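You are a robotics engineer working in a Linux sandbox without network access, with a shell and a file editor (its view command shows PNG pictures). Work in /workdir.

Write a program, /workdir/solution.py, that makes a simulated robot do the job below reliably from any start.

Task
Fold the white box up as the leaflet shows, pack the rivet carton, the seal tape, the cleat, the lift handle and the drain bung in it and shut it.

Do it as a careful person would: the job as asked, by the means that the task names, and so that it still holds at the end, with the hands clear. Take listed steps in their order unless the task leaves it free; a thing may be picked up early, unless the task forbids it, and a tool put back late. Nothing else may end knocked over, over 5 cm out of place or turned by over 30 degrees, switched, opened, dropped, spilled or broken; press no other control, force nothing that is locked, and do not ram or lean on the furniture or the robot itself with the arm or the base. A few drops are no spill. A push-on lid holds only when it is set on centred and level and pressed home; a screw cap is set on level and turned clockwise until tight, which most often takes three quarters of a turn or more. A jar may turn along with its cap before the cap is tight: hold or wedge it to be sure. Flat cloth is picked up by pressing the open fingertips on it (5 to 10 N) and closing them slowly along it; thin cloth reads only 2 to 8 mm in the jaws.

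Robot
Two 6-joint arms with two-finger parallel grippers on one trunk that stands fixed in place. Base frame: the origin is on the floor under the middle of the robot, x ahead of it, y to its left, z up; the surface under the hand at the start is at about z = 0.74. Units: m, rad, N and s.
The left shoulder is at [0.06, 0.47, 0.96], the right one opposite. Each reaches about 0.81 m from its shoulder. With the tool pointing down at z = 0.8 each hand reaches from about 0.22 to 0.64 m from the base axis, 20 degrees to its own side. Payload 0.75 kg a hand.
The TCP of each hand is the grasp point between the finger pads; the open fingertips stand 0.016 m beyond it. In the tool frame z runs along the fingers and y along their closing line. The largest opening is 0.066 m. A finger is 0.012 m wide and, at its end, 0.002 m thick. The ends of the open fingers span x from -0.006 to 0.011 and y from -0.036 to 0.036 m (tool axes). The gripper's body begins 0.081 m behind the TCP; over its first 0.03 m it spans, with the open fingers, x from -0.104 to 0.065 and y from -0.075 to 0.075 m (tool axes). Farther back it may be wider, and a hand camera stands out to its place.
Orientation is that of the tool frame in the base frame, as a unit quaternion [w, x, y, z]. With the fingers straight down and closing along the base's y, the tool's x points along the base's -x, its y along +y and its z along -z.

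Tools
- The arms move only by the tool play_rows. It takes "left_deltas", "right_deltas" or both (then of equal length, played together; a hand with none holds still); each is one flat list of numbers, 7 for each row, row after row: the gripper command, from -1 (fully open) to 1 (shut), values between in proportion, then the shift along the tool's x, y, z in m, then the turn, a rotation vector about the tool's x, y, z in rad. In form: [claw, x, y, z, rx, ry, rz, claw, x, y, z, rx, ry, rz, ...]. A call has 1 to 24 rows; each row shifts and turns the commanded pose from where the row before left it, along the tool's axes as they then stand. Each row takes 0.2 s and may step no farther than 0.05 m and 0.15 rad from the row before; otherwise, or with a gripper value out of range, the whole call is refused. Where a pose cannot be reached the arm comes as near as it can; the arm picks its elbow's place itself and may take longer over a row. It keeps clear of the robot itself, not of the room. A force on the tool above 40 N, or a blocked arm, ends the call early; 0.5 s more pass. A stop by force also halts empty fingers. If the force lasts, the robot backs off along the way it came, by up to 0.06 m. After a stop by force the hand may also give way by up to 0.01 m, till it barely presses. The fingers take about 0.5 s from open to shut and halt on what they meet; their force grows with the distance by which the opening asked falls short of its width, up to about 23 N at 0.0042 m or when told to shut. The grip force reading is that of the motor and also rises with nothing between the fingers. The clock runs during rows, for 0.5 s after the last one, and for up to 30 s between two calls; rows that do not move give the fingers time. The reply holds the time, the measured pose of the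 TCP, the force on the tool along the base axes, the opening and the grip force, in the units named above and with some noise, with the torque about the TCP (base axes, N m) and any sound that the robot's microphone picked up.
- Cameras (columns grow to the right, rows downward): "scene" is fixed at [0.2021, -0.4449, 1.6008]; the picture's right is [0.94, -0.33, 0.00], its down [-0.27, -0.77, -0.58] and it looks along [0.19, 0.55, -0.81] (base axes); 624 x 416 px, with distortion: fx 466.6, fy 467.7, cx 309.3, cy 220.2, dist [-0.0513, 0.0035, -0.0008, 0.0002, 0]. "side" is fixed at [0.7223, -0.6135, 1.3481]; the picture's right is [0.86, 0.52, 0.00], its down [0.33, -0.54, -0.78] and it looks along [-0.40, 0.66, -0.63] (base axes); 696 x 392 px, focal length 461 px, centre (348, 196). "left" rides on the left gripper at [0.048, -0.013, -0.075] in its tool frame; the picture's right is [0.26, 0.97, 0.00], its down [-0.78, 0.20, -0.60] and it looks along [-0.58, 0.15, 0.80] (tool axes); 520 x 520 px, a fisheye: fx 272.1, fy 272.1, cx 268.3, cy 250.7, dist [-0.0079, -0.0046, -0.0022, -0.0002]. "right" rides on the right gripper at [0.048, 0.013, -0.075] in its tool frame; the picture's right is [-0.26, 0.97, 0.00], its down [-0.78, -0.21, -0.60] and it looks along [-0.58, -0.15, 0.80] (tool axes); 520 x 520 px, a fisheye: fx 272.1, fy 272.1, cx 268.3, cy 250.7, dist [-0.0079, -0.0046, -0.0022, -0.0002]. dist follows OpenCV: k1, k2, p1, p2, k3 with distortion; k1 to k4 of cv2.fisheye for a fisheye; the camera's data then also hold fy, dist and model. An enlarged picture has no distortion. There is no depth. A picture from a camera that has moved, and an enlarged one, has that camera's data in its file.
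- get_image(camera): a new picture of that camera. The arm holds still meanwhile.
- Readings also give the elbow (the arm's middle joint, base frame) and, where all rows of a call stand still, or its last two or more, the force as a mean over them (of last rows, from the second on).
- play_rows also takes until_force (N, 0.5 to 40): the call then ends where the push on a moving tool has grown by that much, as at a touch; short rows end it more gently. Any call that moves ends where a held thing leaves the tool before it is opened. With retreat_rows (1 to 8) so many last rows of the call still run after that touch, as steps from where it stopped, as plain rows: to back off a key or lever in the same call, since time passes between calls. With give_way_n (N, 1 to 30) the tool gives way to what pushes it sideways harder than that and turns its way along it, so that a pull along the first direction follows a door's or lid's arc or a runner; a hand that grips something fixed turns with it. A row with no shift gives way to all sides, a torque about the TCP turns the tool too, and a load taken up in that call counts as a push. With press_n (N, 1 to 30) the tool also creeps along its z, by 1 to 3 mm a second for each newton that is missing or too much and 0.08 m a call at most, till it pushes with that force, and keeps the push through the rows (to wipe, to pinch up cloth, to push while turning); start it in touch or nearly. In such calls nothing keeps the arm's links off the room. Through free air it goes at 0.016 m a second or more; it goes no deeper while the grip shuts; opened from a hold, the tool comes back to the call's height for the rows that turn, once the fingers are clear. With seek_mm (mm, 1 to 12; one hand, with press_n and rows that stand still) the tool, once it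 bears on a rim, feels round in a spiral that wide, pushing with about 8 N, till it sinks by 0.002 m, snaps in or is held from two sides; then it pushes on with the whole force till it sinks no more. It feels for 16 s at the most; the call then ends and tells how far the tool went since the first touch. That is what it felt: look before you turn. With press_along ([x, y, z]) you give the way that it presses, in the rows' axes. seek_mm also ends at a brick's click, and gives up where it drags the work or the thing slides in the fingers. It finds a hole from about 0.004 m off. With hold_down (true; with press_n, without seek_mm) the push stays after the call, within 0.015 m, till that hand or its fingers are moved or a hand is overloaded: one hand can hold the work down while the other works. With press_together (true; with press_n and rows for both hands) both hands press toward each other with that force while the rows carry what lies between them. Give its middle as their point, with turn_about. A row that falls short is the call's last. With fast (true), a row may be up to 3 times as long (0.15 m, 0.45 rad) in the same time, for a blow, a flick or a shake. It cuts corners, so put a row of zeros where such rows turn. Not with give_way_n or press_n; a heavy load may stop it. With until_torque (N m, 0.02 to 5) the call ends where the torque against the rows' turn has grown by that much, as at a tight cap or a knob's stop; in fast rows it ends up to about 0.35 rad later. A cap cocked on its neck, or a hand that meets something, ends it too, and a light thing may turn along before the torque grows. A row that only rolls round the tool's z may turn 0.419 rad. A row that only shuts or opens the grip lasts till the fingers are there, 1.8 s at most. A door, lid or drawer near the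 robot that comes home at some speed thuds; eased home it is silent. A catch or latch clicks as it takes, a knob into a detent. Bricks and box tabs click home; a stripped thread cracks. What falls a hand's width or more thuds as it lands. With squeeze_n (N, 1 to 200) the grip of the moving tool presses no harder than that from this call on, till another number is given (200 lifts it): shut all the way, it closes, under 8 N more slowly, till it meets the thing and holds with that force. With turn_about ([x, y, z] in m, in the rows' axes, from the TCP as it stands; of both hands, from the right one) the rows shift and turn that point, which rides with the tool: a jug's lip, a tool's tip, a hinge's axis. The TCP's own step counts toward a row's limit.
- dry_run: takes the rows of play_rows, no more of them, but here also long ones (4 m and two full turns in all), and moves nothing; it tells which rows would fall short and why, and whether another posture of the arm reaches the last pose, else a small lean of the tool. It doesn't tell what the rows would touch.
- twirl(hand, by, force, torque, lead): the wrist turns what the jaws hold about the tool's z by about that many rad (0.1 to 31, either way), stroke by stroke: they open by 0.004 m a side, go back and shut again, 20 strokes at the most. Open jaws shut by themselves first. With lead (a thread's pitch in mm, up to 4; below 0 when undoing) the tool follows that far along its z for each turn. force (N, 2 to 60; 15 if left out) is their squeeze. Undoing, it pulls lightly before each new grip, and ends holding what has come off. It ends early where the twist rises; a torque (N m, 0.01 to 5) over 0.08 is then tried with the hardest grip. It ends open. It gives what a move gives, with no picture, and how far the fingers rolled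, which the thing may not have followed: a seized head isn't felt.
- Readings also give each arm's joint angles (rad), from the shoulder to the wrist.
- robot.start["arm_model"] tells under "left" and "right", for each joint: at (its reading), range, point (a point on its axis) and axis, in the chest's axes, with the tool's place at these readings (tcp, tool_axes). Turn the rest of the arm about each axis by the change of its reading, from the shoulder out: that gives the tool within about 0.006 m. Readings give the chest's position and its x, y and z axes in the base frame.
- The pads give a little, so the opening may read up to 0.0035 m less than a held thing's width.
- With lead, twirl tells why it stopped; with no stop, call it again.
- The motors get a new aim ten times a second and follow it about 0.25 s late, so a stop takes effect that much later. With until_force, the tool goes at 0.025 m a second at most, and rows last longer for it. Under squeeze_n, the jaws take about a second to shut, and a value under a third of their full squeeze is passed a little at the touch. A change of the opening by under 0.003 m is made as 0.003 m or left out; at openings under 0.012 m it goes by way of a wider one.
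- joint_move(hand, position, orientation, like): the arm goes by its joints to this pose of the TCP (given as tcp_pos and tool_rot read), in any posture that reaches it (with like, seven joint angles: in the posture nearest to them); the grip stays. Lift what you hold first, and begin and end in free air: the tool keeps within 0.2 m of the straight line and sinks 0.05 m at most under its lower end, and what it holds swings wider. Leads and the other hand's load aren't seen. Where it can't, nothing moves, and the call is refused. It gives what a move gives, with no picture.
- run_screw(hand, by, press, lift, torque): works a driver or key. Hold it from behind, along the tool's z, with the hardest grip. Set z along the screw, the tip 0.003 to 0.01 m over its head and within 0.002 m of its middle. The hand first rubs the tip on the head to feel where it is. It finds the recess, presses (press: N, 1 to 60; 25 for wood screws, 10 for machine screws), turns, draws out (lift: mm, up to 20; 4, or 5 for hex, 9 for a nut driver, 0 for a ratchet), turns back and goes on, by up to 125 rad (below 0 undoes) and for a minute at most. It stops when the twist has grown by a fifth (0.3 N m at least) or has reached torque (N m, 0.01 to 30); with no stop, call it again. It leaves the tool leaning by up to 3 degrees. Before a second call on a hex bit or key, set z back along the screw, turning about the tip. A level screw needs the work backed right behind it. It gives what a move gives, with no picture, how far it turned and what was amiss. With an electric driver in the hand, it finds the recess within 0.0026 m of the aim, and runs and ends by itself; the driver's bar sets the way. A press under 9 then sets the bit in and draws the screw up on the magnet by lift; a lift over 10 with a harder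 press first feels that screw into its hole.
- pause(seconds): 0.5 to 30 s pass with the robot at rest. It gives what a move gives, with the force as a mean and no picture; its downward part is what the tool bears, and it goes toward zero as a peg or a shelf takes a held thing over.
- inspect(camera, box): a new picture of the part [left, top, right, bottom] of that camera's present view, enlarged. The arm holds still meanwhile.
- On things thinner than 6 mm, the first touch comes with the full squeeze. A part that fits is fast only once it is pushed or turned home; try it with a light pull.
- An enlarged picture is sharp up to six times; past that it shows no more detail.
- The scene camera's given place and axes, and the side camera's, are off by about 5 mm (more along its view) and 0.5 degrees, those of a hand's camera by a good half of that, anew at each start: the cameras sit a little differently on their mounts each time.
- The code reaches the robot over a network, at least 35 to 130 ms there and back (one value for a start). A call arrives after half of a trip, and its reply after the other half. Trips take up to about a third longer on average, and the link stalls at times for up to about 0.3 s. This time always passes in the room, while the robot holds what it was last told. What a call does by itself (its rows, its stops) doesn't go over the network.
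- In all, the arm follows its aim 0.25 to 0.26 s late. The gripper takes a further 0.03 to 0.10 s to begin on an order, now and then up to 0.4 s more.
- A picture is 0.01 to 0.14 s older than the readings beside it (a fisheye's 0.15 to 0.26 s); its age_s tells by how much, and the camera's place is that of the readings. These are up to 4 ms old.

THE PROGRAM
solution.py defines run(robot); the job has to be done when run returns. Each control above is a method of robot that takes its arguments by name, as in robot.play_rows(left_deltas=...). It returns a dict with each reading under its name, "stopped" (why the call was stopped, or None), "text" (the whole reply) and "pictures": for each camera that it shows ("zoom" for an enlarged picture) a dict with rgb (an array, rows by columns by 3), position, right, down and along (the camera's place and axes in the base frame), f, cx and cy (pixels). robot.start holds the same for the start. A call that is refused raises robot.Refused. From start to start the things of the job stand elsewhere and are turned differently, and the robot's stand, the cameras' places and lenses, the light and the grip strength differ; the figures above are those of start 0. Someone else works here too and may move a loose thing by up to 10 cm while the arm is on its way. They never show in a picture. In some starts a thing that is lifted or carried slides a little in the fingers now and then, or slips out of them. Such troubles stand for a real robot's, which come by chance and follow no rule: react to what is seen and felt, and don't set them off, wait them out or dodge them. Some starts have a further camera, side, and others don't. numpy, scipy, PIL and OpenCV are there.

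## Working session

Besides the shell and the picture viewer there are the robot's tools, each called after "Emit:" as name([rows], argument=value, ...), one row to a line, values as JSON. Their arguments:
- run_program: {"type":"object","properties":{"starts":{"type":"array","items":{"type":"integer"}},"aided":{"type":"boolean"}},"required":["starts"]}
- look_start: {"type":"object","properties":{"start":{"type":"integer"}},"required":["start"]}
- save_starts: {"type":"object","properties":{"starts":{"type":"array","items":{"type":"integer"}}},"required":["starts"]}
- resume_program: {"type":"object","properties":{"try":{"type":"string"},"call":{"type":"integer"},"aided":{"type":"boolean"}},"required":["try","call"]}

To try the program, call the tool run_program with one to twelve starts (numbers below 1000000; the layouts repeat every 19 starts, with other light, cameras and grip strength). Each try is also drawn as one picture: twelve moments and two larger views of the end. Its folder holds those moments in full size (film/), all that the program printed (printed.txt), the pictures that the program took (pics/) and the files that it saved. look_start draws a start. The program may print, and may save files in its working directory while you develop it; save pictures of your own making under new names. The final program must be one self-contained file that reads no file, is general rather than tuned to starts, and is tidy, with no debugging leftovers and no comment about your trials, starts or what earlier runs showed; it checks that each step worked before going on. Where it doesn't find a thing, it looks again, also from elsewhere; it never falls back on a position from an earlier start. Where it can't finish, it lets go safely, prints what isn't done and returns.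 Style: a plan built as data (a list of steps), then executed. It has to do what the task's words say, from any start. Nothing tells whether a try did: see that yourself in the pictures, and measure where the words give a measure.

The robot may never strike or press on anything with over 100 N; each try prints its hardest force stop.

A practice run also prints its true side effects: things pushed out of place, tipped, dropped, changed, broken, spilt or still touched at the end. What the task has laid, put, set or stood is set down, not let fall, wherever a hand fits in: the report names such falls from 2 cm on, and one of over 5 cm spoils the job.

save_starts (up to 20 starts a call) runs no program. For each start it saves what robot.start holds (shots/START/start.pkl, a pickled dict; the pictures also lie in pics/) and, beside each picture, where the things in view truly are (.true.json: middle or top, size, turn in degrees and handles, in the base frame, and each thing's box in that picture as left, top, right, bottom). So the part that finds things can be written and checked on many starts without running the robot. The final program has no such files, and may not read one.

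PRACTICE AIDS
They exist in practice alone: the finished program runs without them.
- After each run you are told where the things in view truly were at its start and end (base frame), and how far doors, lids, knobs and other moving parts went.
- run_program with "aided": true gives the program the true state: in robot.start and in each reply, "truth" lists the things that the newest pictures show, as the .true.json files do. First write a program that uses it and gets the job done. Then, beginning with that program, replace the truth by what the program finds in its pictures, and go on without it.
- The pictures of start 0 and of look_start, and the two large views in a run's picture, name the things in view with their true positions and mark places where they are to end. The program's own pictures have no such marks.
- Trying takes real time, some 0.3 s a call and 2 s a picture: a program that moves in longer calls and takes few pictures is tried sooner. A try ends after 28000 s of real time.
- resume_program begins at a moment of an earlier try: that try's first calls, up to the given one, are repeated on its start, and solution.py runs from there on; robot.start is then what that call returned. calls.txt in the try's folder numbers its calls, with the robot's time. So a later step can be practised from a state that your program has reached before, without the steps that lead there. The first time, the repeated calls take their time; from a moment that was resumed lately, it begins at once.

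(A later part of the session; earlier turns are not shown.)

Emit:
resume_program(try="168_start442", call=438, aided=true)

```text
start 442: the program ran to its end; ended at 819 s after 15 calls; force stops 0; side effects: kit tape on the floor; picture: runs/169_start442/film.png
truly, at the start (base frame, m): white box middle [0.388, 0.143, 0.741], turned -21.0 degrees; rivet carton middle [0.361, -0.146, 0.75], turned 108.0 degrees; white box inside top [0.388, 0.144, 0.743], turned -21.0 degrees; seal tape middle [0.649, -0.194, 0.749], turned -98.0 degrees; cleat middle [0.511, -0.297, 0.749], turned 33.0 degrees; lift handle middle [0.499, -0.056, 0.75], turned 178.0 degrees; drain bung middle [0.539, -0.183, 0.75], turned 31.0 degrees; white box left front ear middle [0.234, 0.091, 0.741], turned to -0.0 degrees (shut 90.0, open 0.0); white box front wall middle [0.352, 0.048, 0.741], turned to -0.0 degrees (shut 90.0, open 0.0); white box wall top middle [0.342, 0.022, 0.741], turned to -0.0 degrees (shut 90.0, open 0.0); white box inner wall middle [0.333, -0.004, 0.741], turned to -0.0 degrees (shut 90.0, open 0.0); white box left side middle [0.27, 0.187, 0.741], turned to 0.0 degrees (shut 90.0, open 0.0); lamp rocker middle [0.42, -0.38, 0.759], turned -87.0 degrees; white box right front ear middle [0.47, 0.002, 0.741], turned to -0.0 degrees (shut 90.0, open 0.0); white box left back ear middle [0.305, 0.281, 0.741], turned to 0.0 degrees (shut 90.0, open 0.0); white box back wall middle [0.423, 0.237, 0.741], turned to -0.0 degrees (shut 90.0, open 0.0)
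truly, at the end (base frame, m): white box middle [0.364, 0.073, 0.741], turned -28.0 degrees; rivet carton middle [0.389, 0.059, 0.753], turned 62.0 degrees; white box inside top [0.365, 0.074, 0.743], turned -28.0 degrees; seal tape middle [0.823, -1.211, 0.024], turned 83.0 degrees; cleat middle [0.511, -0.297, 0.749], turned 33.0 degrees; lift handle middle [0.499, -0.056, 0.75], turned 178.0 degrees; white box wall top middle [0.329, 0.008, 0.79], turned to 91.8 degrees (shut 90.0, open 0.0); white box inner wall middle [0.331, 0.011, 0.766], turned to 87.4 degrees (shut 90.0, open 0.0); white box front wall middle [0.327, 0.005, 0.766], turned to 89.4 degrees (shut 90.0, open 0.0); white box left front ear middle [0.265, 0.042, 0.766], turned to 89.6 degrees (shut 90.0, open 0.0); white box left side middle [0.274, 0.121, 0.766], turned to 89.8 degrees (shut 90.0, open 0.0); white box right front ear middle [0.393, -0.026, 0.766], turned to 89.6 degrees (shut 90.0, open 0.0); white box left back ear middle [0.334, 0.174, 0.766], turned to 86.2 degrees (shut 90.0, open 0.0); white box back wall middle [0.409, 0.157, 0.757], turned to 39.6 degrees (shut 90.0, open 0.0); white box right side middle [0.453, 0.025, 0.766], turned to 89.8 degrees (shut 90.0, open 0.0); white box right back ear middle [0.465, 0.104, 0.766], turned to 86.0 degrees (shut 90.0, open 0.0)
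truly, parts that move: white box left front ear turns from 90 (shut) to 0 (open) degrees: -0 at the start, -21.1 to 153.4 on the way, 89.6 at the end; white box front wall turns from 90 (shut) to 0 (open) degrees: -0 at the start, -1.3 to 91.1 on the way, 89.4 at the end; white box wall top turns from 90 (shut) to 0 (open) degrees: -0 at the start, -0.1 to 97.3 on the way, 91.8 at the end; white box inner wall turns from 90 (shut) to 0 (open) degrees: -0 at the start, -0 to 110.3 on the way, 87.4 at the end; white box left side turns from 90 (shut) to 0 (open) degrees: 0 at the start, 0 to 145.7 on the way, 89.8 at the end; white box right front ear turns from 90 (shut) to 0 (open) degrees: -0 at the start, -25.1 to 153 on the way, 89.6 at the end; white box left back ear turns from 90 (shut) to 0 (open) degrees: 0 at the start, -21.4 to 154.6 on the way, 86.2 at the end; white box back wall turns from 90 (shut) to 0 (open) degrees: -0 at the start, -1 to 40.1 on the way, 39.6 at the end
t_gripper_force: 0.0
left_joint angles: [0.213, -0.49, 0.0, 2.012, 0.03, 1.63, 0.215]
left_elbow: [-0.0271, 0.489, 1.2531]
right_tcp_pos: [0.3197, 0.0762, 0.7613]
right_tool_rot: [0.206, -0.521, 0.822, 0.098]
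right_ft_force: [-2.2, -5.0, 3.7]
right_ft_torque: [-0.16, 0.06, -0.03]
right_grip_width: 0.0456
right_gripper_force: 9.1
right_joint angles: [1.147, 0.871, 0.0, 1.293, -0.122, 0.525, 0.106]
right_elbow: [0.1701, -0.2263, 1.1081]
right joints allow a turn about the tool's z of: [2.967, -3.142]
chest position: [0.0001, 0.0001, 0.96]
chest axes: [[1.0, 0.0, 0.0], [0.0, 1.0, 0.0], [0.0, 0.0, 1.0]]
    down right white box [0.363, 0.073, 0.741] -28.0 0
    down right seal tape [0.328, 0.062, 0.753] -48.0 0
    down side white box [0.363, 0.073, 0.741] -28.0 0
    down side seal tape [0.328, 0.062, 0.753] -48.0 0
    down scene white box [0.363, 0.073, 0.741] -28.0 0
    down scene seal tape [0.328, 0.062, 0.753] -48.0 0
open 813.9 [0.3188, 0.0763, 0.7606] [-1.5, -4.2, 1.9] 0.0524 None
    white box [0.364, 0.073, 0.741] -28.0 0
    seal tape [0.831, 1.066, 0.283] 11.0 98
    open right white box [0.364, 0.073, 0.741] -28.0 0
    open right seal tape [0.764, 1.012, 0.441] 163.0 53
up 814.8 [0.3175, 0.0731, 0.7613] [1.5, 3.7, -3.2] 0.0524 None
    white box [0.364, 0.073, 0.741] -28.0 0
    seal tape [0.679, 0.602, 0.102] -39.0 100
    up right white box [0.364, 0.073, 0.741] -28.0 0
    up right seal tape [0.707, 0.532, 0.083] 76.0 92
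up 815.7 [0.3176, 0.0742, 0.7788] [1.3, 5.3, -3.2] 0.0524 None
    white box [0.364, 0.073, 0.741] -28.0 0
    seal tape [0.773, -0.243, 0.025] -85.0 90
    up right white box [0.364, 0.073, 0.741] -28.0 0
    up right seal tape [0.78, -0.333, 0.025] 95.0 90
up 816.6 [0.3174, 0.0741, 0.7973] [1.8, 4.9, -2.8] 0.0524 None
    white box [0.364, 0.073, 0.741] -28.0 0
    seal tape [0.836, -1.009, 0.025] -85.0 90
    up right white box [0.364, 0.073, 0.741] -28.0 0
    up right seal tape [0.841, -1.079, 0.025] 95.0 90
up 817.5 [0.3165, 0.0722, 0.8102] [-0.6, -0.2, -3.6] 0.0524 None
    white box [0.364, 0.073, 0.741] -28.0 0
    seal tape [0.823, -1.211, 0.024] 83.0 44
    up right white box [0.364, 0.073, 0.741] -28.0 0
    up right seal tape [0.823, -1.211, 0.024] 83.0 44
up 818.4 [0.3164, 0.0723, 0.8271] [-0.3, -0.1, -3.1] 0.0524 None
    white box [0.364, 0.073, 0.741] -28.0 0
    seal tape [0.823, -1.211, 0.024] 83.0 44
    up right white box [0.364, 0.073, 0.741] -28.0 0
    up right seal tape [0.823, -1.211, 0.024] 83.0 44
```

```bash
cd /workdir; ls runs/169_start442/pics | tail -30; f=$(ls runs/169_start442/pics/*_right.png | tail -7 | head -2); python3 dev/mont.py 2 800 $f; head -30 runs/169_start442/printed.txt
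```

```text
489_right.json
489_right.png
490_side.json
490_side.png
491_scene.json
491_scene.png
493_right.json
493_right.png
495_right.json
495_right.png
497_right.json
497_right.png
499_right.json
499_right.png
501_right.json
501_right.png
503_right.json
503_right.png
time: 811.9
left_tcp_pos: [0.2629, 0.4201, 1.0677]
left_tool_rot: [-0.008, 0.0, 1.0, -0.013]
left_ft_force: [1.0, -1.5, -0.5]
left_ft_torque: [-0.01, 0.01, 0.02]
left_grip_width: 0.0657
left_gripper_force: 0.0
left_joint angles: [0.213, -0.49, 0.0, 2.012, 0.03, 1.63, 0.215]
left_elbow: [-0.0271, 0.489, 1.2531]
right_tcp_pos: [0.3197, 0.0762, 0.7613]
right_tool_rot: [0.206, -0.521, 0.822, 0.098]
right_ft_force: [-2.2, -5.0, 3.7]
right_ft_torque: [-0.16, 0.06, -0.03]
right_grip_width: 0.0456
right_gripper_force: 9.1
right_joint angles: [1.147, 0.871, 0.0, 1.293, -0.122, 0.525, 0.106]
right_elbow: [0.1701, -0.2263, 1.1081]
right joints allow a turn about the tool's z of: [2.967, -3.142]
chest position: [0.0001, 0.0001, 0.96]
chest axes: [[1.0, 0.0, 0.0], [0.0, 1.0, 0.0], [0.0, 0.0, 1.0]]
    down right white box [0.363, 0.073, 0.741] -28.0 0
    down right seal tape [0.328, 0.062, 0.753] -48.0 0
    down side white box [0.363, 0.073, 0.741] -28.0 0
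    down side seal tape [0.328, 0.062, 0.753] -48.0 0
    down scene white box [0.363, 0.073, 0.741] -28.0 0
    down scene seal tape [0.328, 0.062, 0.753] -48.0 0
open 813.9 [0.3188, 0.0763, 0.7606] [-1.5, -4.2, 1.9] 0.0524 None
    white box [0.364, 0.073, 0.741] -28.0 0
    seal tape [0.831, 1.066, 0.283] 11.0 98
    open right white box [0.364, 0.073, 0.741] -28.0 0
```

View /workdir/pics/a.png

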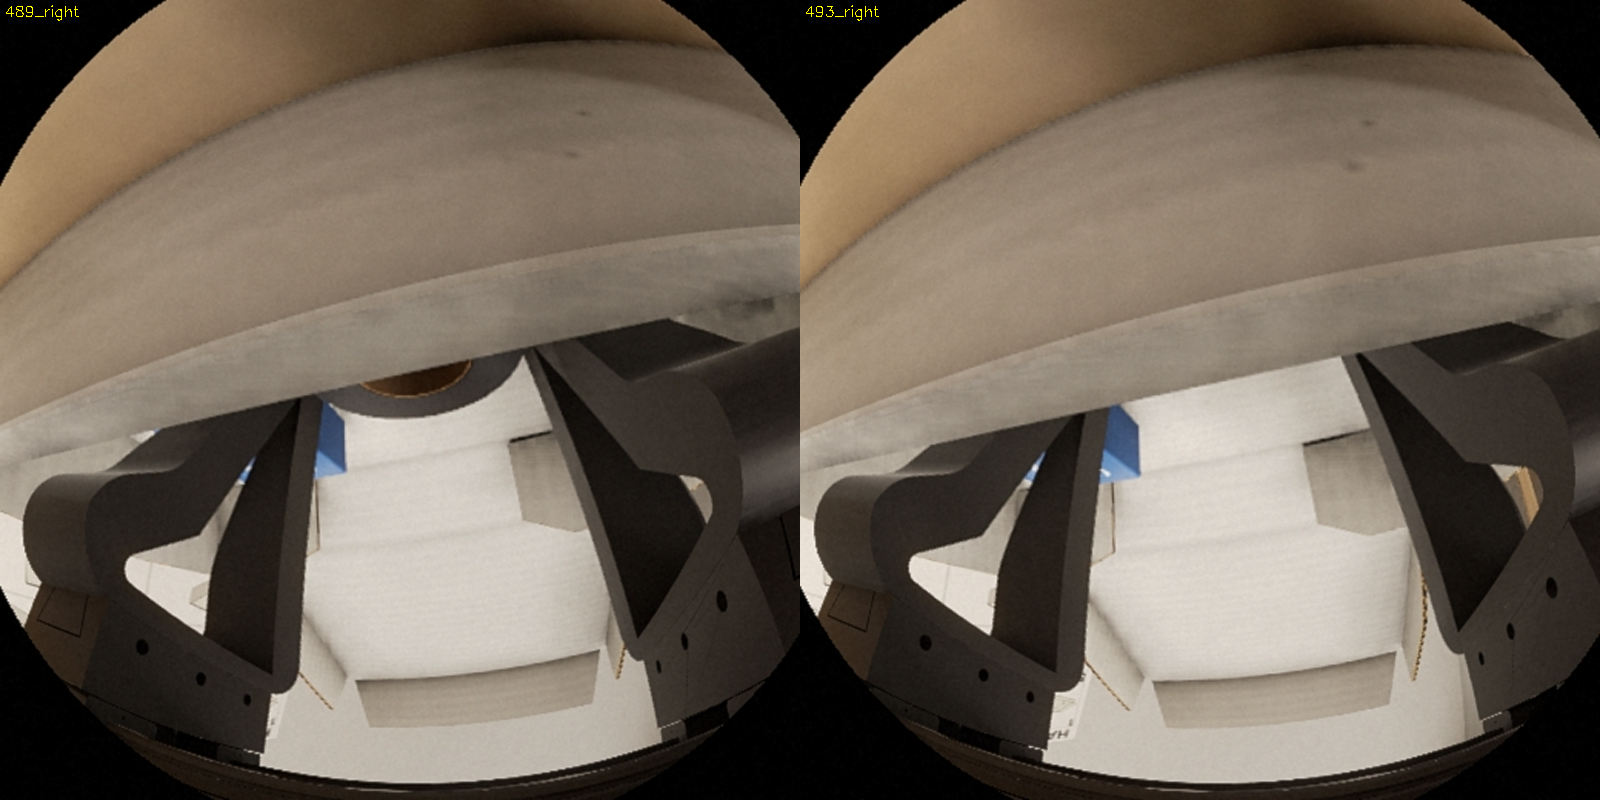

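```bash
cd /workdir; cat > /tmp/probe_head.py <<'E'
import numpy as np
from scipy.spatial.transform import Rotation as R
def tape(r):
    return [(t['centre'], t['yaw'], t['tilt']) for t in r.get('truth') or [] if t['name'] == 'seal tape']
class P:
    def __init__(s, robot):
        s.robot, s.r = robot, robot.start
        w, x, y, z = s.r['right_tool_rot']; s.R = R.from_quat([x, y, z, w]).as_matrix()
        robot.get_image(camera='right')
    def go(s, tag, gap, dz=0, n=1, squeeze=200, **k):
        g = 1 - 2 * min(gap, 0.066) / 0.066
        s.r = r = s.robot.play_rows(right_deltas=[g, *map(float, s.R.T @ [0, 0, dz / n]), 0, 0, 0] * n, squeeze_n=squeeze, **k)
        print(tag, r['time'], r['right_tcp_pos'][2], r['right_ft_force'][2], r['right_grip_width'], r['right_gripper_force'], r['stopped'], tape(r))
        t = tape(r)
        return not t or abs(t[0][0][0] - 0.33) < 0.03 and abs(t[0][0][1] - 0.06) < 0.03
E
(cat /tmp/probe_head.py; cat <<'E'
def run(robot):
    p = P(robot)
    p.go('wait', 0, n=20, squeeze=12)
    for k in range(8):
        if not p.go('open', p.r['right_grip_width'] + 0.007, n=4): return
        p.go('shut', 0, n=8, squeeze=12)
E
) > solution.py
```

```text
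(no output)
```

Emit:
resume_program(try="168_start442", call=438, aided=true)

```text
start 442: the program ran to its end; ended at 849 s after 18 calls; force stops 0; side effects: kit tape is still touched; picture: runs/170_start442/film.png
truly, at the start (base frame, m): white box middle [0.388, 0.143, 0.741], turned -21.0 degrees; rivet carton middle [0.361, -0.146, 0.75], turned 108.0 degrees; white box inside top [0.388, 0.144, 0.743], turned -21.0 degrees; seal tape middle [0.649, -0.194, 0.749], turned -98.0 degrees; cleat middle [0.511, -0.297, 0.749], turned 33.0 degrees; lift handle middle [0.499, -0.056, 0.75], turned 178.0 degrees; drain bung middle [0.539, -0.183, 0.75], turned 31.0 degrees; white box left front ear middle [0.234, 0.091, 0.741], turned to -0.0 degrees (shut 90.0, open 0.0); white box front wall middle [0.352, 0.048, 0.741], turned to -0.0 degrees (shut 90.0, open 0.0); white box wall top middle [0.342, 0.022, 0.741], turned to -0.0 degrees (shut 90.0, open 0.0); white box inner wall middle [0.333, -0.004, 0.741], turned to -0.0 degrees (shut 90.0, open 0.0); white box left side middle [0.27, 0.187, 0.741], turned to 0.0 degrees (shut 90.0, open 0.0); lamp rocker middle [0.42, -0.38, 0.759], turned -87.0 degrees; white box right front ear middle [0.47, 0.002, 0.741], turned to -0.0 degrees (shut 90.0, open 0.0); white box left back ear middle [0.305, 0.281, 0.741], turned to 0.0 degrees (shut 90.0, open 0.0); white box back wall middle [0.423, 0.237, 0.741], turned to -0.0 degrees (shut 90.0, open 0.0)
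truly, at the end (base frame, m): white box middle [0.364, 0.073, 0.741], turned -28.0 degrees; rivet carton middle [0.389, 0.059, 0.753], turned 62.0 degrees; white box inside top [0.365, 0.075, 0.743], turned -28.0 degrees; seal tape middle [0.327, 0.063, 0.753], turned -48.0 degrees; cleat middle [0.511, -0.297, 0.749], turned 33.0 degrees; lift handle middle [0.499, -0.056, 0.75], turned 178.0 degrees; white box inner wall middle [0.331, 0.012, 0.766], turned to 87.4 degrees (shut 90.0, open 0.0); white box front wall middle [0.327, 0.006, 0.766], turned to 89.4 degrees (shut 90.0, open 0.0); white box wall top middle [0.329, 0.009, 0.79], turned to 91.7 degrees (shut 90.0, open 0.0); white box left side middle [0.275, 0.122, 0.766], turned to 89.8 degrees (shut 90.0, open 0.0); white box left back ear middle [0.334, 0.174, 0.766], turned to 86.2 degrees (shut 90.0, open 0.0); white box back wall middle [0.409, 0.157, 0.757], turned to 39.7 degrees (shut 90.0, open 0.0); white box right side middle [0.453, 0.025, 0.766], turned to 89.7 degrees (shut 90.0, open 0.0); white box right back ear middle [0.465, 0.104, 0.766], turned to 86.0 degrees (shut 90.0, open 0.0); white box lid middle [0.445, 0.222, 0.819], turned to 0.0 degrees (shut 90.0, open 0.0); white box left lid wing middle [0.356, 0.259, 0.835], turned to 94.9 degrees (shut 90.0, open 0.0)
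truly, parts that move: white box left front ear turns from 90 (shut) to 0 (open) degrees: -0 at the start, -0 to -0 on the way, -0 at the end; white box front wall turns from 90 (shut) to 0 (open) degrees: -0 at the start, -0 to 89.4 on the way, 89.4 at the end; white box wall top turns from 90 (shut) to 0 (open) degrees: -0 at the start, -0 to 91.8 on the way, 91.7 at the end; white box inner wall turns from 90 (shut) to 0 (open) degrees: -0 at the start, -0 to 87.4 on the way, 87.4 at the end; white box left side turns from 90 (shut) to 0 (open) degrees: 0 at the start, 0 to 89.8 on the way, 89.8 at the end; white box right front ear turns from 90 (shut) to 0 (open) degrees: -0 at the start, -0 to -0 on the way, -0 at the end; white box left back ear turns from 90 (shut) to 0 (open) degrees: 0 at the start, 0 to 86.2 on the way, 86.2 at the end; white box back wall turns from 90 (shut) to 0 (open) degrees: -0 at the start, -0 to 39.7 on the way, 39.7 at the end
wait 816.6 0.7613 2.8 0.0456 9.9 None [([0.328, 0.062, 0.753], -48.0, 0)]
open 818.2 0.7604 2.8 0.0524 0.0 None [([0.328, 0.062, 0.752], -48.0, 0)]
shut 820.9 0.7605 2.4 0.0456 9.9 None [([0.327, 0.063, 0.753], -48.0, 0)]
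open 822.5 0.7605 1.9 0.0524 0.1 None [([0.327, 0.063, 0.752], -48.0, 0)]
shut 825.1 0.7605 1.5 0.0456 9.8 None [([0.327, 0.063, 0.753], -48.0, 0)]
open 826.5 0.7605 1.9 0.0524 0.0 None [([0.327, 0.063, 0.752], -48.0, 0)]
shut 828.9 0.7605 2.1 0.0456 10.1 None [([0.327, 0.063, 0.753], -48.0, 0)]
open 830.5 0.7605 1.5 0.0524 0.0 None [([0.327, 0.063, 0.752], -48.0, 0)]
shut 832.9 0.7605 2.8 0.0456 10.0 None [([0.327, 0.063, 0.752], -49.0, 0)]
open 834.3 0.7605 1.2 0.0524 0.2 None [([0.327, 0.063, 0.752], -49.0, 0)]
shut 836.7 0.7605 1.3 0.046 10.2 None [([0.327, 0.063, 0.753], -49.0, 0)]
open 838.1 0.7605 1.3 0.0528 0.0 None [([0.327, 0.063, 0.752], -48.0, 0)]
shut 840.9 0.7605 2.3 0.0456 10.0 None [([0.327, 0.063, 0.753], -49.0, 0)]
open 842.5 0.7605 1.6 0.0524 0.1 None [([0.327, 0.063, 0.752], -48.0, 0)]
shut 845.1 0.7605 2.4 0.0456 10.1 None [([0.327, 0.063, 0.753], -49.0, 0)]
open 846.7 0.7605 1.1 0.0524 0.2 None [([0.327, 0.063, 0.752], -48.0, 0)]
shut 849.1 0.7605 2.4 0.0456 9.8 None [([0.327, 0.063, 0.753], -48.0, 0)]
```

```bash
cd /workdir; (cat /tmp/probe_head.py; cat <<'E'
def run(robot):
    p = P(robot)
    for k in range(10):
        if not p.go('open', p.r['right_grip_width'] + 0.0075, n=4): return
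        p.go('shut', 0, n=8, squeeze=12)
        p.go('up', 0, dz=0.03, n=3, squeeze=12)
        p.go('down', 0, dz=-0.03, n=3, squeeze=12)
E
) | sed 's/        print(tag/        if tag == "open": print(tag/' > solution.py
```

```text
(no output)
```

Emit:
resume_program(try="168_start442", call=438, aided=true)

```text
start 442: the program ran to its end; ended at 877 s after 41 calls; force stops 0; side effects: kit tape is still touched; picture: runs/171_start442/film.png
truly, at the start (base frame, m): white box middle [0.388, 0.143, 0.741], turned -21.0 degrees; rivet carton middle [0.361, -0.146, 0.75], turned 108.0 degrees; white box inside top [0.388, 0.144, 0.743], turned -21.0 degrees; seal tape middle [0.649, -0.194, 0.749], turned -98.0 degrees; cleat middle [0.511, -0.297, 0.749], turned 33.0 degrees; lift handle middle [0.499, -0.056, 0.75], turned 178.0 degrees; drain bung middle [0.539, -0.183, 0.75], turned 31.0 degrees; white box left front ear middle [0.234, 0.091, 0.741], turned to -0.0 degrees (shut 90.0, open 0.0); white box front wall middle [0.352, 0.048, 0.741], turned to -0.0 degrees (shut 90.0, open 0.0); white box wall top middle [0.342, 0.022, 0.741], turned to -0.0 degrees (shut 90.0, open 0.0); white box inner wall middle [0.333, -0.004, 0.741], turned to -0.0 degrees (shut 90.0, open 0.0); white box left side middle [0.27, 0.187, 0.741], turned to 0.0 degrees (shut 90.0, open 0.0); lamp rocker middle [0.42, -0.38, 0.759], turned -87.0 degrees; white box right front ear middle [0.47, 0.002, 0.741], turned to -0.0 degrees (shut 90.0, open 0.0); white box left back ear middle [0.305, 0.281, 0.741], turned to 0.0 degrees (shut 90.0, open 0.0); white box back wall middle [0.423, 0.237, 0.741], turned to -0.0 degrees (shut 90.0, open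 0.0)
truly, at the end (base frame, m): white box middle [0.363, 0.071, 0.741], turned -28.0 degrees; rivet carton middle [0.388, 0.057, 0.753], turned 62.0 degrees; white box inside top [0.364, 0.072, 0.743], turned -28.0 degrees; seal tape middle [0.329, 0.064, 0.753], turned -46.0 degrees; cleat middle [0.511, -0.297, 0.749], turned 33.0 degrees; lift handle middle [0.499, -0.056, 0.75], turned 178.0 degrees; white box inner wall middle [0.331, 0.009, 0.766], turned to 87.4 degrees (shut 90.0, open 0.0); white box front wall middle [0.327, 0.003, 0.766], turned to 89.4 degrees (shut 90.0, open 0.0); white box wall top middle [0.329, 0.006, 0.79], turned to 91.7 degrees (shut 90.0, open 0.0); white box left side middle [0.273, 0.118, 0.766], turned to 89.8 degrees (shut 90.0, open 0.0); white box left back ear middle [0.333, 0.172, 0.766], turned to 86.1 degrees (shut 90.0, open 0.0); white box back wall middle [0.408, 0.156, 0.757], turned to 38.8 degrees (shut 90.0, open 0.0); white box right side middle [0.453, 0.023, 0.766], turned to 89.7 degrees (shut 90.0, open 0.0); white box right back ear middle [0.464, 0.103, 0.766], turned to 85.9 degrees (shut 90.0, open 0.0); white box lid middle [0.443, 0.222, 0.817], turned to -0.2 degrees (shut 90.0, open 0.0); white box left lid wing middle [0.354, 0.258, 0.833], turned to 94.8 degrees (shut 90.0, open 0.0)
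truly, parts that move: white box left front ear turns from 90 (shut) to 0 (open) degrees: -0 at the start, -0 to -0 on the way, -0 at the end; white box front wall turns from 90 (shut) to 0 (open) degrees: -0 at the start, -0 to 89.4 on the way, 89.4 at the end; white box wall top turns from 90 (shut) to 0 (open) degrees: -0 at the start, -0 to 91.8 on the way, 91.7 at the end; white box inner wall turns from 90 (shut) to 0 (open) degrees: -0 at the start, -0 to 87.4 on the way, 87.4 at the end; white box left side turns from 90 (shut) to 0 (open) degrees: 0 at the start, 0 to 89.8 on the way, 89.8 at the end; white box right front ear turns from 90 (shut) to 0 (open) degrees: -0 at the start, -0 to -0 on the way, -0 at the end; white box left back ear turns from 90 (shut) to 0 (open) degrees: 0 at the start, 0 to 86.2 on the way, 86.1 at the end; white box back wall turns from 90 (shut) to 0 (open) degrees: -0 at the start, -0 to 39.7 on the way, 38.8 at the end
open 813.6 0.7609 1.7 0.0536 0.1 None [([0.329, 0.062, 0.752], -48.0, 0)]
open 820.5 0.7606 3.0 0.0524 0.6 None [([0.327, 0.063, 0.752], -48.0, 0)]
open 826.7 0.7605 5.2 0.0536 0.2 None [([0.328, 0.063, 0.752], -48.0, 0)]
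open 833.3 0.7629 1.2 0.0521 0.1 None [([0.328, 0.064, 0.752], -48.0, 0)]
open 839.7 0.7611 1.5 0.0524 0.1 None [([0.328, 0.064, 0.752], -47.0, 0)]
open 846.2 0.7607 2.2 0.0536 0.5 None [([0.328, 0.064, 0.752], -47.0, 0)]
open 852.6 0.7604 3.6 0.0524 0.1 None [([0.328, 0.065, 0.752], -46.0, 0)]
open 858.8 0.7605 3.9 0.0524 0.1 None [([0.328, 0.064, 0.752], -46.0, 0)]
open 865.3 0.7629 1.2 0.0524 0.1 None [([0.329, 0.065, 0.752], -46.0, 0)]
open 871.9 0.7618 2.1 0.0521 0.1 None [([0.329, 0.064, 0.752], -46.0, 0)]
```

```bash
cd /workdir; (cat /tmp/probe_head.py; cat <<'E'
def run(robot):
    p = P(robot)
    rng = np.random.default_rng(1)
    for k in range(150):
        if not p.go('open' if k == 0 else '', p.r['right_grip_width'] + 0.007, n=4): print('FLUNG at opening', k, tape(p.r)); return
        if not p.go('shut', 0, n=6, squeeze=12): print('FLUNG at shutting', k, tape(p.r)); return
        p.go('up', 0, dz=0.015, n=1, squeeze=12)
        p.go('down', 0, dz=-0.015, n=1, squeeze=12)
    print('none', tape(p.r))
E
) | sed 's/        print(tag/        if tag == "open": print(tag/' > solution.py
```

```text
(no output)
```

Emit:
resume_program(try="168_start442", call=438, aided=true)

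```text
start 442: the program ran to its end; ended at 1198 s after 291 calls; force stops 0; side effects: none; picture: runs/172_start442/film.png
truly, at the start (base frame, m): white box middle [0.388, 0.143, 0.741], turned -21.0 degrees; rivet carton middle [0.361, -0.146, 0.75], turned 108.0 degrees; white box inside top [0.388, 0.144, 0.743], turned -21.0 degrees; seal tape middle [0.649, -0.194, 0.749], turned -98.0 degrees; cleat middle [0.511, -0.297, 0.749], turned 33.0 degrees; lift handle middle [0.499, -0.056, 0.75], turned 178.0 degrees; drain bung middle [0.539, -0.183, 0.75], turned 31.0 degrees; white box left front ear middle [0.234, 0.091, 0.741], turned to -0.0 degrees (shut 90.0, open 0.0); white box front wall middle [0.352, 0.048, 0.741], turned to -0.0 degrees (shut 90.0, open 0.0); white box wall top middle [0.342, 0.022, 0.741], turned to -0.0 degrees (shut 90.0, open 0.0); white box inner wall middle [0.333, -0.004, 0.741], turned to -0.0 degrees (shut 90.0, open 0.0); white box left side middle [0.27, 0.187, 0.741], turned to 0.0 degrees (shut 90.0, open 0.0); lamp rocker middle [0.42, -0.38, 0.759], turned -87.0 degrees; white box right front ear middle [0.47, 0.002, 0.741], turned to -0.0 degrees (shut 90.0, open 0.0); white box left back ear middle [0.305, 0.281, 0.741], turned to 0.0 degrees (shut 90.0, open 0.0); white box back wall middle [0.423, 0.237, 0.741], turned to -0.0 degrees (shut 90.0, open 0.0)
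truly, at the end (base frame, m): white box middle [0.341, 0.03, 0.741], turned -22.0 degrees; rivet carton middle [0.37, 0.018, 0.753], turned 68.0 degrees; white box inside top [0.342, 0.032, 0.743], turned -22.0 degrees; seal tape middle [0.312, 0.017, 0.752], turned -16.0 degrees; cleat middle [0.511, -0.297, 0.749], turned 33.0 degrees; lift handle middle [0.499, -0.056, 0.75], turned 178.0 degrees; white box left back ear middle [0.301, 0.128, 0.766], turned to 85.9 degrees (shut 90.0, open 0.0); white box back wall middle [0.378, 0.121, 0.754], turned to 29.2 degrees (shut 90.0, open 0.0); white box left side middle [0.247, 0.068, 0.766], turned to 89.7 degrees (shut 90.0, open 0.0); white box inner wall middle [0.315, -0.035, 0.766], turned to 87.6 degrees (shut 90.0, open 0.0); white box right back ear middle [0.438, 0.072, 0.766], turned to 86.2 degrees (shut 90.0, open 0.0); white box wall top middle [0.314, -0.038, 0.79], turned to 91.6 degrees (shut 90.0, open 0.0); white box front wall middle [0.312, -0.041, 0.766], turned to 89.4 degrees (shut 90.0, open 0.0); white box right side middle [0.435, -0.008, 0.766], turned to 89.7 degrees (shut 90.0, open 0.0); white box lid middle [0.41, 0.2, 0.798], turned to -2.4 degrees (shut 90.0, open 0.0); white box left lid wing middle [0.319, 0.231, 0.816], turned to 94.8 degrees (shut 90.0, open 0.0)
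truly, parts that move: white box left front ear turns from 90 (shut) to 0 (open) degrees: -0 at the start, -0 to -0 on the way, -0 at the end; white box front wall turns from 90 (shut) to 0 (open) degrees: -0 at the start, -0 to 89.4 on the way, 89.4 at the end; white box wall top turns from 90 (shut) to 0 (open) degrees: -0 at the start, -0 to 91.8 on the way, 91.6 at the end; white box inner wall turns from 90 (shut) to 0 (open) degrees: -0 at the start, -0 to 87.6 on the way, 87.6 at the end; white box left side turns from 90 (shut) to 0 (open) degrees: 0 at the start, 0 to 89.8 on the way, 89.7 at the end; white box right front ear turns from 90 (shut) to 0 (open) degrees: -0 at the start, -0 to -0 on the way, -0 at the end; white box left back ear turns from 90 (shut) to 0 (open) degrees: 0 at the start, 0 to 86.2 on the way, 85.9 at the end; white box back wall turns from 90 (shut) to 0 (open) degrees: -0 at the start, -0 to 39.7 on the way, 29.2 at the end
open 813.6 0.7609 1.7 0.0524 0.1 None [([0.329, 0.062, 0.752], -48.0, 0)]
FLUNG at shutting 72 [([0.312, 0.017, 0.752], -16.0, 0)]
```

```bash
cd /workdir; cp /tmp/solution_168.py solution.py; cat /tmp/ur.py; cat dev/vt.py; grep -n "def look_down" -A8 dev/moves.py; grep -n "def from_front" -A6 dev/moves.py; grep -n "def splayed" -A22 dev/vision.py; grep -n "def sample" -A8 dev/*.py | head -20; grep -n "def table_grid" -A6 dev/vision.py dev/base.py; grep -n "class Ground" -A62 dev/body.py
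```

```text
exec(open('/workdir/dev/vt.py').read())
import json,os
def unaided(run):
    d=f'/workdir/runs/{run}/pics'; start=pickle.load(open(f'/workdir/shots/{run.split("start")[1]}/start.pkl','rb'))
    rig=Rig(types.SimpleNamespace(start=start)); nominal=dict(rig.cal.mount)
    def view(n):
        f=glob.glob(f'{d}/{n:03d}_*.png')[0]; name=f.split('_')[-1][:-4]; pic=json.load(open(f[:-3]+'json')); pic['rgb']=cv2.imread(f)[:,:,::-1].copy()
        if name=='zoom': name=min((k for k in rig.lenses if k not in HANDS),key=lambda k:np.linalg.norm(rig.lenses[k].t[:3,3]-pic['position']))
        q=ik(name,Camera(pic).t@inv(nominal[name])) if name in HANDS else None
        return rig.place(View(pic,name,q))
    cache=f'/tmp/cal_{run}.pkl'
    if os.path.exists(cache): rig.cal.x,rig.cal.mount=pickle.load(open(cache,'rb')); return rig,view
    fs=sorted(glob.glob(d+'/*.png'))[len(rig.lenses):]; ns=[int(os.path.basename(f)[:3]) for f in itertools.takewhile(lambda f:'zoom' not in f,fs)]
    V=[view(n) for n in ns]; fixed=[v for v in V if v.name not in HANDS]; own=[v for v in V if v.name in HANDS]
    rough=find_blank(fixed+[View(start['pictures']['left'],'left')],[0.4,0.1],0.3,np.radians(np.arange(-180,180,5)))[1]
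    for h in HANDS: rig.cal.mount[h]=find_mount([v for v in own if v.name==h],rig.cal.mount[h])
    box,used=rig.cal.add(fixed+own,rough); print(box.t[:2,3],np.degrees(box.yaw),len(used))
    pickle.dump((rig.cal.x,rig.cal.mount),open(cache,'wb')); return rig,view
def tray(x,y,yaw,**a):
    b=Box(x,y,np.radians(yaw)); b.lock(); b['near']=90
    for k,v in a.items(): b[k.replace('_',' ')]=v
    return b
def surveyed(run):
    rig,view=unaided(run); d=f'/workdir/runs/{run}/pics'
    fs=sorted(glob.glob(d+'/*.png'))[len(rig.lenses):]; ns=[int(os.path.basename(f)[:3]) for f in itertools.takewhile(lambda f:'zoom' not in f,fs)]
    V=[view(n) for n in ns]; own=[v for v in V if v.name in HANDS]; fixed=[v for v in V if v.name not in HANDS]
    box=find_blank(fixed+own[:2],[0.4,0.1],0.3,np.radians(np.arange(-180,180,5)))[1]; locate(box,[view(n) for n in ns],0.012,{})
    j=object.__new__(Job); j.rig,j.box,j.taken_at,j.attempt=rig,box,{},0; j.things={e[0]:Thing(*e) for e in THINGS}
    oh=Overhead(own); j.note_things(oh); rig.ground.survey(oh,box,j.loose_things()); return j,view
exec(open('/workdir/dev/load.py').read())
TRUE_NAME = {'front wall': 'front', 'wall top': 'top', 'inner wall': 'inner', 'back wall': 'back', 'lid': 'lid', 'lid flap': 'flap'}
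for a_, b_ in (('left', 'near'), ('right', 'far')):
    TRUE_NAME.update({a_ + ' side': b_, a_ + ' front ear': b_ + ' front ear', a_ + ' back ear': b_ + ' back ear', a_ + ' lid wing': b_ + ' wing'})
def short(n): return ''.join(w[0] for w in n.split()) if ' ' in n else n
def view_of(run,e):
    d=sorted(glob.glob(f'/workdir/runs/{run}*'))[0]; t=e['t']
    v=View(dict(rgb=cv2.imread(glob.glob(f"{d}/p{e['n']:03d}_*")[0])[:,:,::-1].copy(),f=e['f'][0],fy=e['f'][1],cx=e['c'][0],cy=e['c'][1],model=e['model'],dist=e['dist'],right=t[:3,0],down=t[:3,1],along=t[:3,2],position=t[:3,3]),e['name'],e['q'])
    return v
def true_box(es,box):
    b=box.copy(); seen=set()
    for e in es:
        for t in e.get('truth') or []:
            if t['name']=='white box': b.t=Box(*t['centre'][:2],np.radians(t['yaw'])).t
            elif 'now' in t and t['name'][10:] in TRUE_NAME: b[TRUE_NAME[t['name'][10:]]]=t['now']; seen.add(TRUE_NAME[t['name'][10:]])
    return b,seen
def draw(v,box):
    im=v.rgb[:,:,::-1].copy(); p,u,n,free=v.rims(box)
    for q in u[free]: cv2.circle(im,tuple(np.round(q).astype(int)),1,(0,0,255),-1)
    return im
def sheet(ims,h=420,cols=4,f='/workdir/pics/a.png'):
    ims=[cv2.resize(i,(int(i.shape[1]*h/i.shape[0]),h),interpolation=cv2.INTER_AREA) for i in ims]
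    rows=[np.hstack(ims[k:k+cols]) for k in range(0,len(ims),cols)]; W=max(r.shape[1] for r in rows)
    cv2.imwrite(f,np.vstack([np.pad(r,((0,0),(0,W-r.shape[1]),(0,0))) for r in rows]))
def watch_at(run,n):
    j,log=load(run); k,loose=log[n]['watch']; es=[log[i] for i in range(n-k+1,n+1)]
    b=Box(0,0,0); b.t,b.angles=es[0]['box'][0].copy(),es[0]['box'][1].copy()
    return b,[view_of(run,e) for e in es],loose,es
def crop(v,im,p,r):
    u=v.project(p); k=int(v.f[0]*r/np.linalg.norm(p-v.t[:3,3])); return cv2.getRectSubPix(im,(2*k,2*k),tuple(map(float,u)))
_watch_at=watch_at
def watch_at(run,n):
    b,V,loose,es=_watch_at(run,n)
    if abs(b['top']-83)<1e-3: a=b.angles.copy(); b.lock(); b.angles=a
    return b,V,loose,es
def drawm(v,box):
    im=v.rgb[:,:,::-1].copy(); p,u,n,free=v.rims(box)
    for q,m in zip(u[free],v.matched[free]): cv2.circle(im,tuple(np.round(q).astype(int)),1+(len(im)>600),(0,200,0) if m else (0,0,255),-1)
    return im
259:def look_down(hand, p, tilt):
260-    """A place to look down on the table at p from."""
261-    z = lean(tilt, bearing(hand, p))
262-    return Goal([*p[:2], TABLE] - 0.15 * z, aim(z, x=level(bearing(hand, p) + 180)), OPEN)
263-
264-
265-def bearing(hand, p):
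266-    """The heading (degrees) from a shoulder to a point."""
267-    return np.degrees(np.arctan2(*(p[:2] - shoulder(hand)[:2])[::-1]))
163:def from_front(box, v, z):
164-    """The shut fingertips, leaning towards the box's front."""
165-    return at(box, (0, v, z), lean(50, 90), 180, 0)
166-
167-
168-def flap_push(box, lid, flap, clear=0):
169-    """The fingertips on the outside of the flap."""
295:def splayed(box, views, name):
296-    """Whether a wing of the shut lid sticks out: where it would then lie, no table shows, but the lid's own colour."""
297-    rims = (box.copy({name: angle}).seen_edges(UP, EDGE_PANEL == INDEX[name])[0] for angle in (0, 180))
298-    outside, on_lid = ((p + p.mean(0)) / 2 for p in rims)
299-
300-    def alike(view):
301-        there, lid = (np.percentile(sample(view.rgb, view.project(p)), 60, axis=0) + 1 for p in (outside, on_lid))
302-        return lid[0] > 0.45 * view.white and np.abs(np.log(there / lid)).max() < 0.25
303-
304-    return any(map(alike, views)) and all(v.stray(outside, 0.002).mean() < 0.2 for v in views)
305-
306-
307-def seek_lid(box, views):
308-    """Set the back wall and the lid together; the lid's folded edges count too, where they border on bare table."""
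309-    pick, corners = np.flatnonzero(CARRIED[EDGE_PANEL, INDEX["back"]]), OUTLINES[INDEX["lid"]]
310-    ring = np.linspace(corners, np.roll(corners, -1, 0), 20).reshape(-1, 2)
311-    rings = [np.c_[ring + k * (ring - corners.mean(0)), np.zeros(len(ring))] for k in (0, 0.26)]
312-
313-    def tried(angles):
314-        return box.copy({"back": angles[0], "lid": np.clip(angles[1] - angles[0], 0, 94)})
315-
316-    def score(angles):
317-        t = tried(angles).frames()[0][INDEX["lid"]]
dev/base.py:151:def sample(img, px, border=0.0):
dev/base.py-152-    px = np.clip(np.asarray(px, np.float32), -50, 5000)
dev/base.py-153-    flat = px.reshape(-1, px.shape[-2], 2)
dev/base.py-154-    out = cv2.remap(img, flat[..., 0], flat[..., 1], cv2.INTER_LINEAR, borderValue=border)
dev/base.py-155-    return out.reshape(px.shape[:-1] + img.shape[2:])
dev/base.py-156-
dev/base.py-157-
dev/base.py-158-def find_steps(img, u, n, reach, hidden=None):
dev/base.py-159-    """Where the picture darkens most along the normals n from the pixels u: offset and depth."""
--
dev/flatfit.py:8:def sample(poly,step=0.004):
dev/flatfit.py-9-    P=[];N=[]
dev/flatfit.py-10-    for a,b in zip(poly,np.roll(poly,-1,0)):
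dev/flatfit.py-11-        L=np.linalg.norm(b-a)
dev/flatfit.py-12-        if L<0.008: continue
dev/flatfit.py-13-        n=int(L/step); t=(b-a)/L
dev/flatfit.py-14-        for k in range(n): P.append([*(a+(b-a)*(k+.5)/n),0]);N.append([t[1],-t[0],0])
dev/flatfit.py-15-    return np.array(P),np.array(N)
dev/flatfit.py-16-P0,N0=sample(out)
dev/vision.py:327:def table_grid(centre, half, cell, z):
dev/vision.py-328-    s = np.arange(-half, half + cell / 2, cell)
dev/vision.py-329-    x, y = np.meshgrid(centre[0] + s, centre[1] + s)
dev/vision.py-330-    return np.stack([x, y, np.full_like(x, z)], -1)
dev/vision.py-331-
dev/vision.py-332-
dev/vision.py-333-def find_blank(views, centre, half, yaws, cell=0.005):
64:class Ground:
65-    """How high things stand on the table, cell by cell."""
66-    CENTRE, HALF, CELL = np.array([0.45, 0.05]), 0.7, 0.005
67-
68-    def __init__(self):
69-        self.fixed = np.zeros(self.grid.shape[:2], np.float32)
70-        self.height, self.free = self.fixed, self.fixed + 1
71-
72-    @property
73-    def grid(self):
74-        return table_grid(self.CENTRE, self.HALF, self.CELL, TABLE)
75-
76-    def under(self, thing, margin):
77-        return (np.abs((self.grid - thing.t[:3, 3]) @ thing.t[:3, :3]) < thing.size / 2 + margin).all(-1)
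78-
79-    def survey(self, overhead, box, things):
80-        """Note what else stands on the table. What is wide counts as rising away from the robot, like a leaflet's stand;
81-        what is small gets a margin, as its top may overhang its foot."""
82-        grid = self.grid
83-        flat = ((grid - box.t[:3, 3]) @ box.t[:3, :2]).reshape(-1, 2)
84-        blank = np.any([in_polygon(flat, poly) for poly in OUTLINES], 0).reshape(grid.shape[:2])
85-        free = (overhead.share("wood", grid, 1.0) > 0.45) | ndimage.binary_dilation(blank, iterations=4)
86-        x, y = grid[0, :, 0], grid[:, 0, 1]
87-        off_table = np.cumsum((y > box.t[1, 3]) & (free[:, (x > 0.26) & (x < 0.44)].mean(1) < 0.6)) > 0
88-        free |= ndimage.binary_dilation(off_table, iterations=3)[:, None] | (x < 0.25)
89-        for thing in things:
90-            free |= self.under(thing, 0.01)
91-        wide = ndimage.binary_opening(~free, np.ones((13, 13)))
92-        small = ndimage.binary_dilation(ndimage.binary_opening(~free & ~wide, np.ones((3, 3))), iterations=2)
93-        self.fixed = np.where(wide, np.minimum(1.4 * self.CELL * np.cumsum(wide, 1), 0.27), 0.038 * small).astype(np.float32)
94-        self.mark(things)
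95-
96-    def mark(self, things):
97-        height = np.max([self.fixed] + [np.float32(thing.size[2]) * self.under(thing, 0) for thing in things], 0)
98-        outside, nearest = ndimage.distance_transform_edt(height == 0, return_indices=True)
99-        self.free = np.float32(self.CELL * np.where(height == 0, outside - 0.5, 0.5 - ndimage.distance_transform_edt(height)))
100-        self.height = height[tuple(nearest)]
101-
102-    def room(self, balls):
103-        cells = (balls[:, :2] - self.CENTRE + self.HALF) / self.CELL
104-        beside, above = sample(self.free, cells, 1.0), balls[:, 2] - TABLE - sample(self.height, cells)
105-        return (np.maximum(beside, 0.6 * above) - balls[:, 3]).min()
106-
107-
108-TOUCHING = {"arm": -0.014, "deck": -0.010, "table": -0.002}
109-
110-
111-def rooms(ground, arms):
112-    """The spare room (m) of each kind for arms given as joints and opening."""
113-    balls = {h: body(h, *arms[h]) for h in arms}
114-    out = {"the other arm": apart(*balls.values()) - 0.016} if len(arms) > 1 else {}
115-    for h, b in balls.items():
116-        out.update({h + " joints": joint_room(arms[h][0]), h + " deck": min(off_deck(b) - 0.012, off_pedestal(h, b)),
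117-                    h + " table": b[2 * len(FINGER):, 2].min() - TABLE, h + " things": ground.room(b) - 0.003})
118-    return out
119-
120-
121-def tray_room(box, tool, gap, balls):
122-    """The spare room between an arm (its tool's pose and its balls) and the tray into which it reaches."""
123-    t, rest = inv(box.t) @ tool, balls[2 * len(FINGER):]
124-    tips, roots = (np.array([(x, s * (gap * 500 + y), z) for x in xs for s in (-1, 1)]) / 1000 @ t[:3, :3].T + t[:3, 3]
125-                   for xs, y, z in (((-3, 9), 2.5, 16), ((-24, 22), 26, -45)))
126-    p = np.vstack([tips, tips + (roots - tips) * (0.052 - tips[:, 2:]) / (roots - tips)[:, 2:]])
```

```bash
cd /workdir; fs=""; for d in runs/168_* runs/164_*; do fs="$fs $(ls $d/pics/*_right.png | tail -1)"; done; python3 dev/mont.py 4 480 $fs; ls shots | tr '\n' ' '; ls runs/*/log.pkl | wc -l
```

```text
0 1 10 11 12 13 14 15 16 17 18 19 2 20 21 22 23 24 25 26 27 28 29 3 30 31 32 33 34 35 36 37 392 4 409 419 427 429 5 6 7 8 9 251
```

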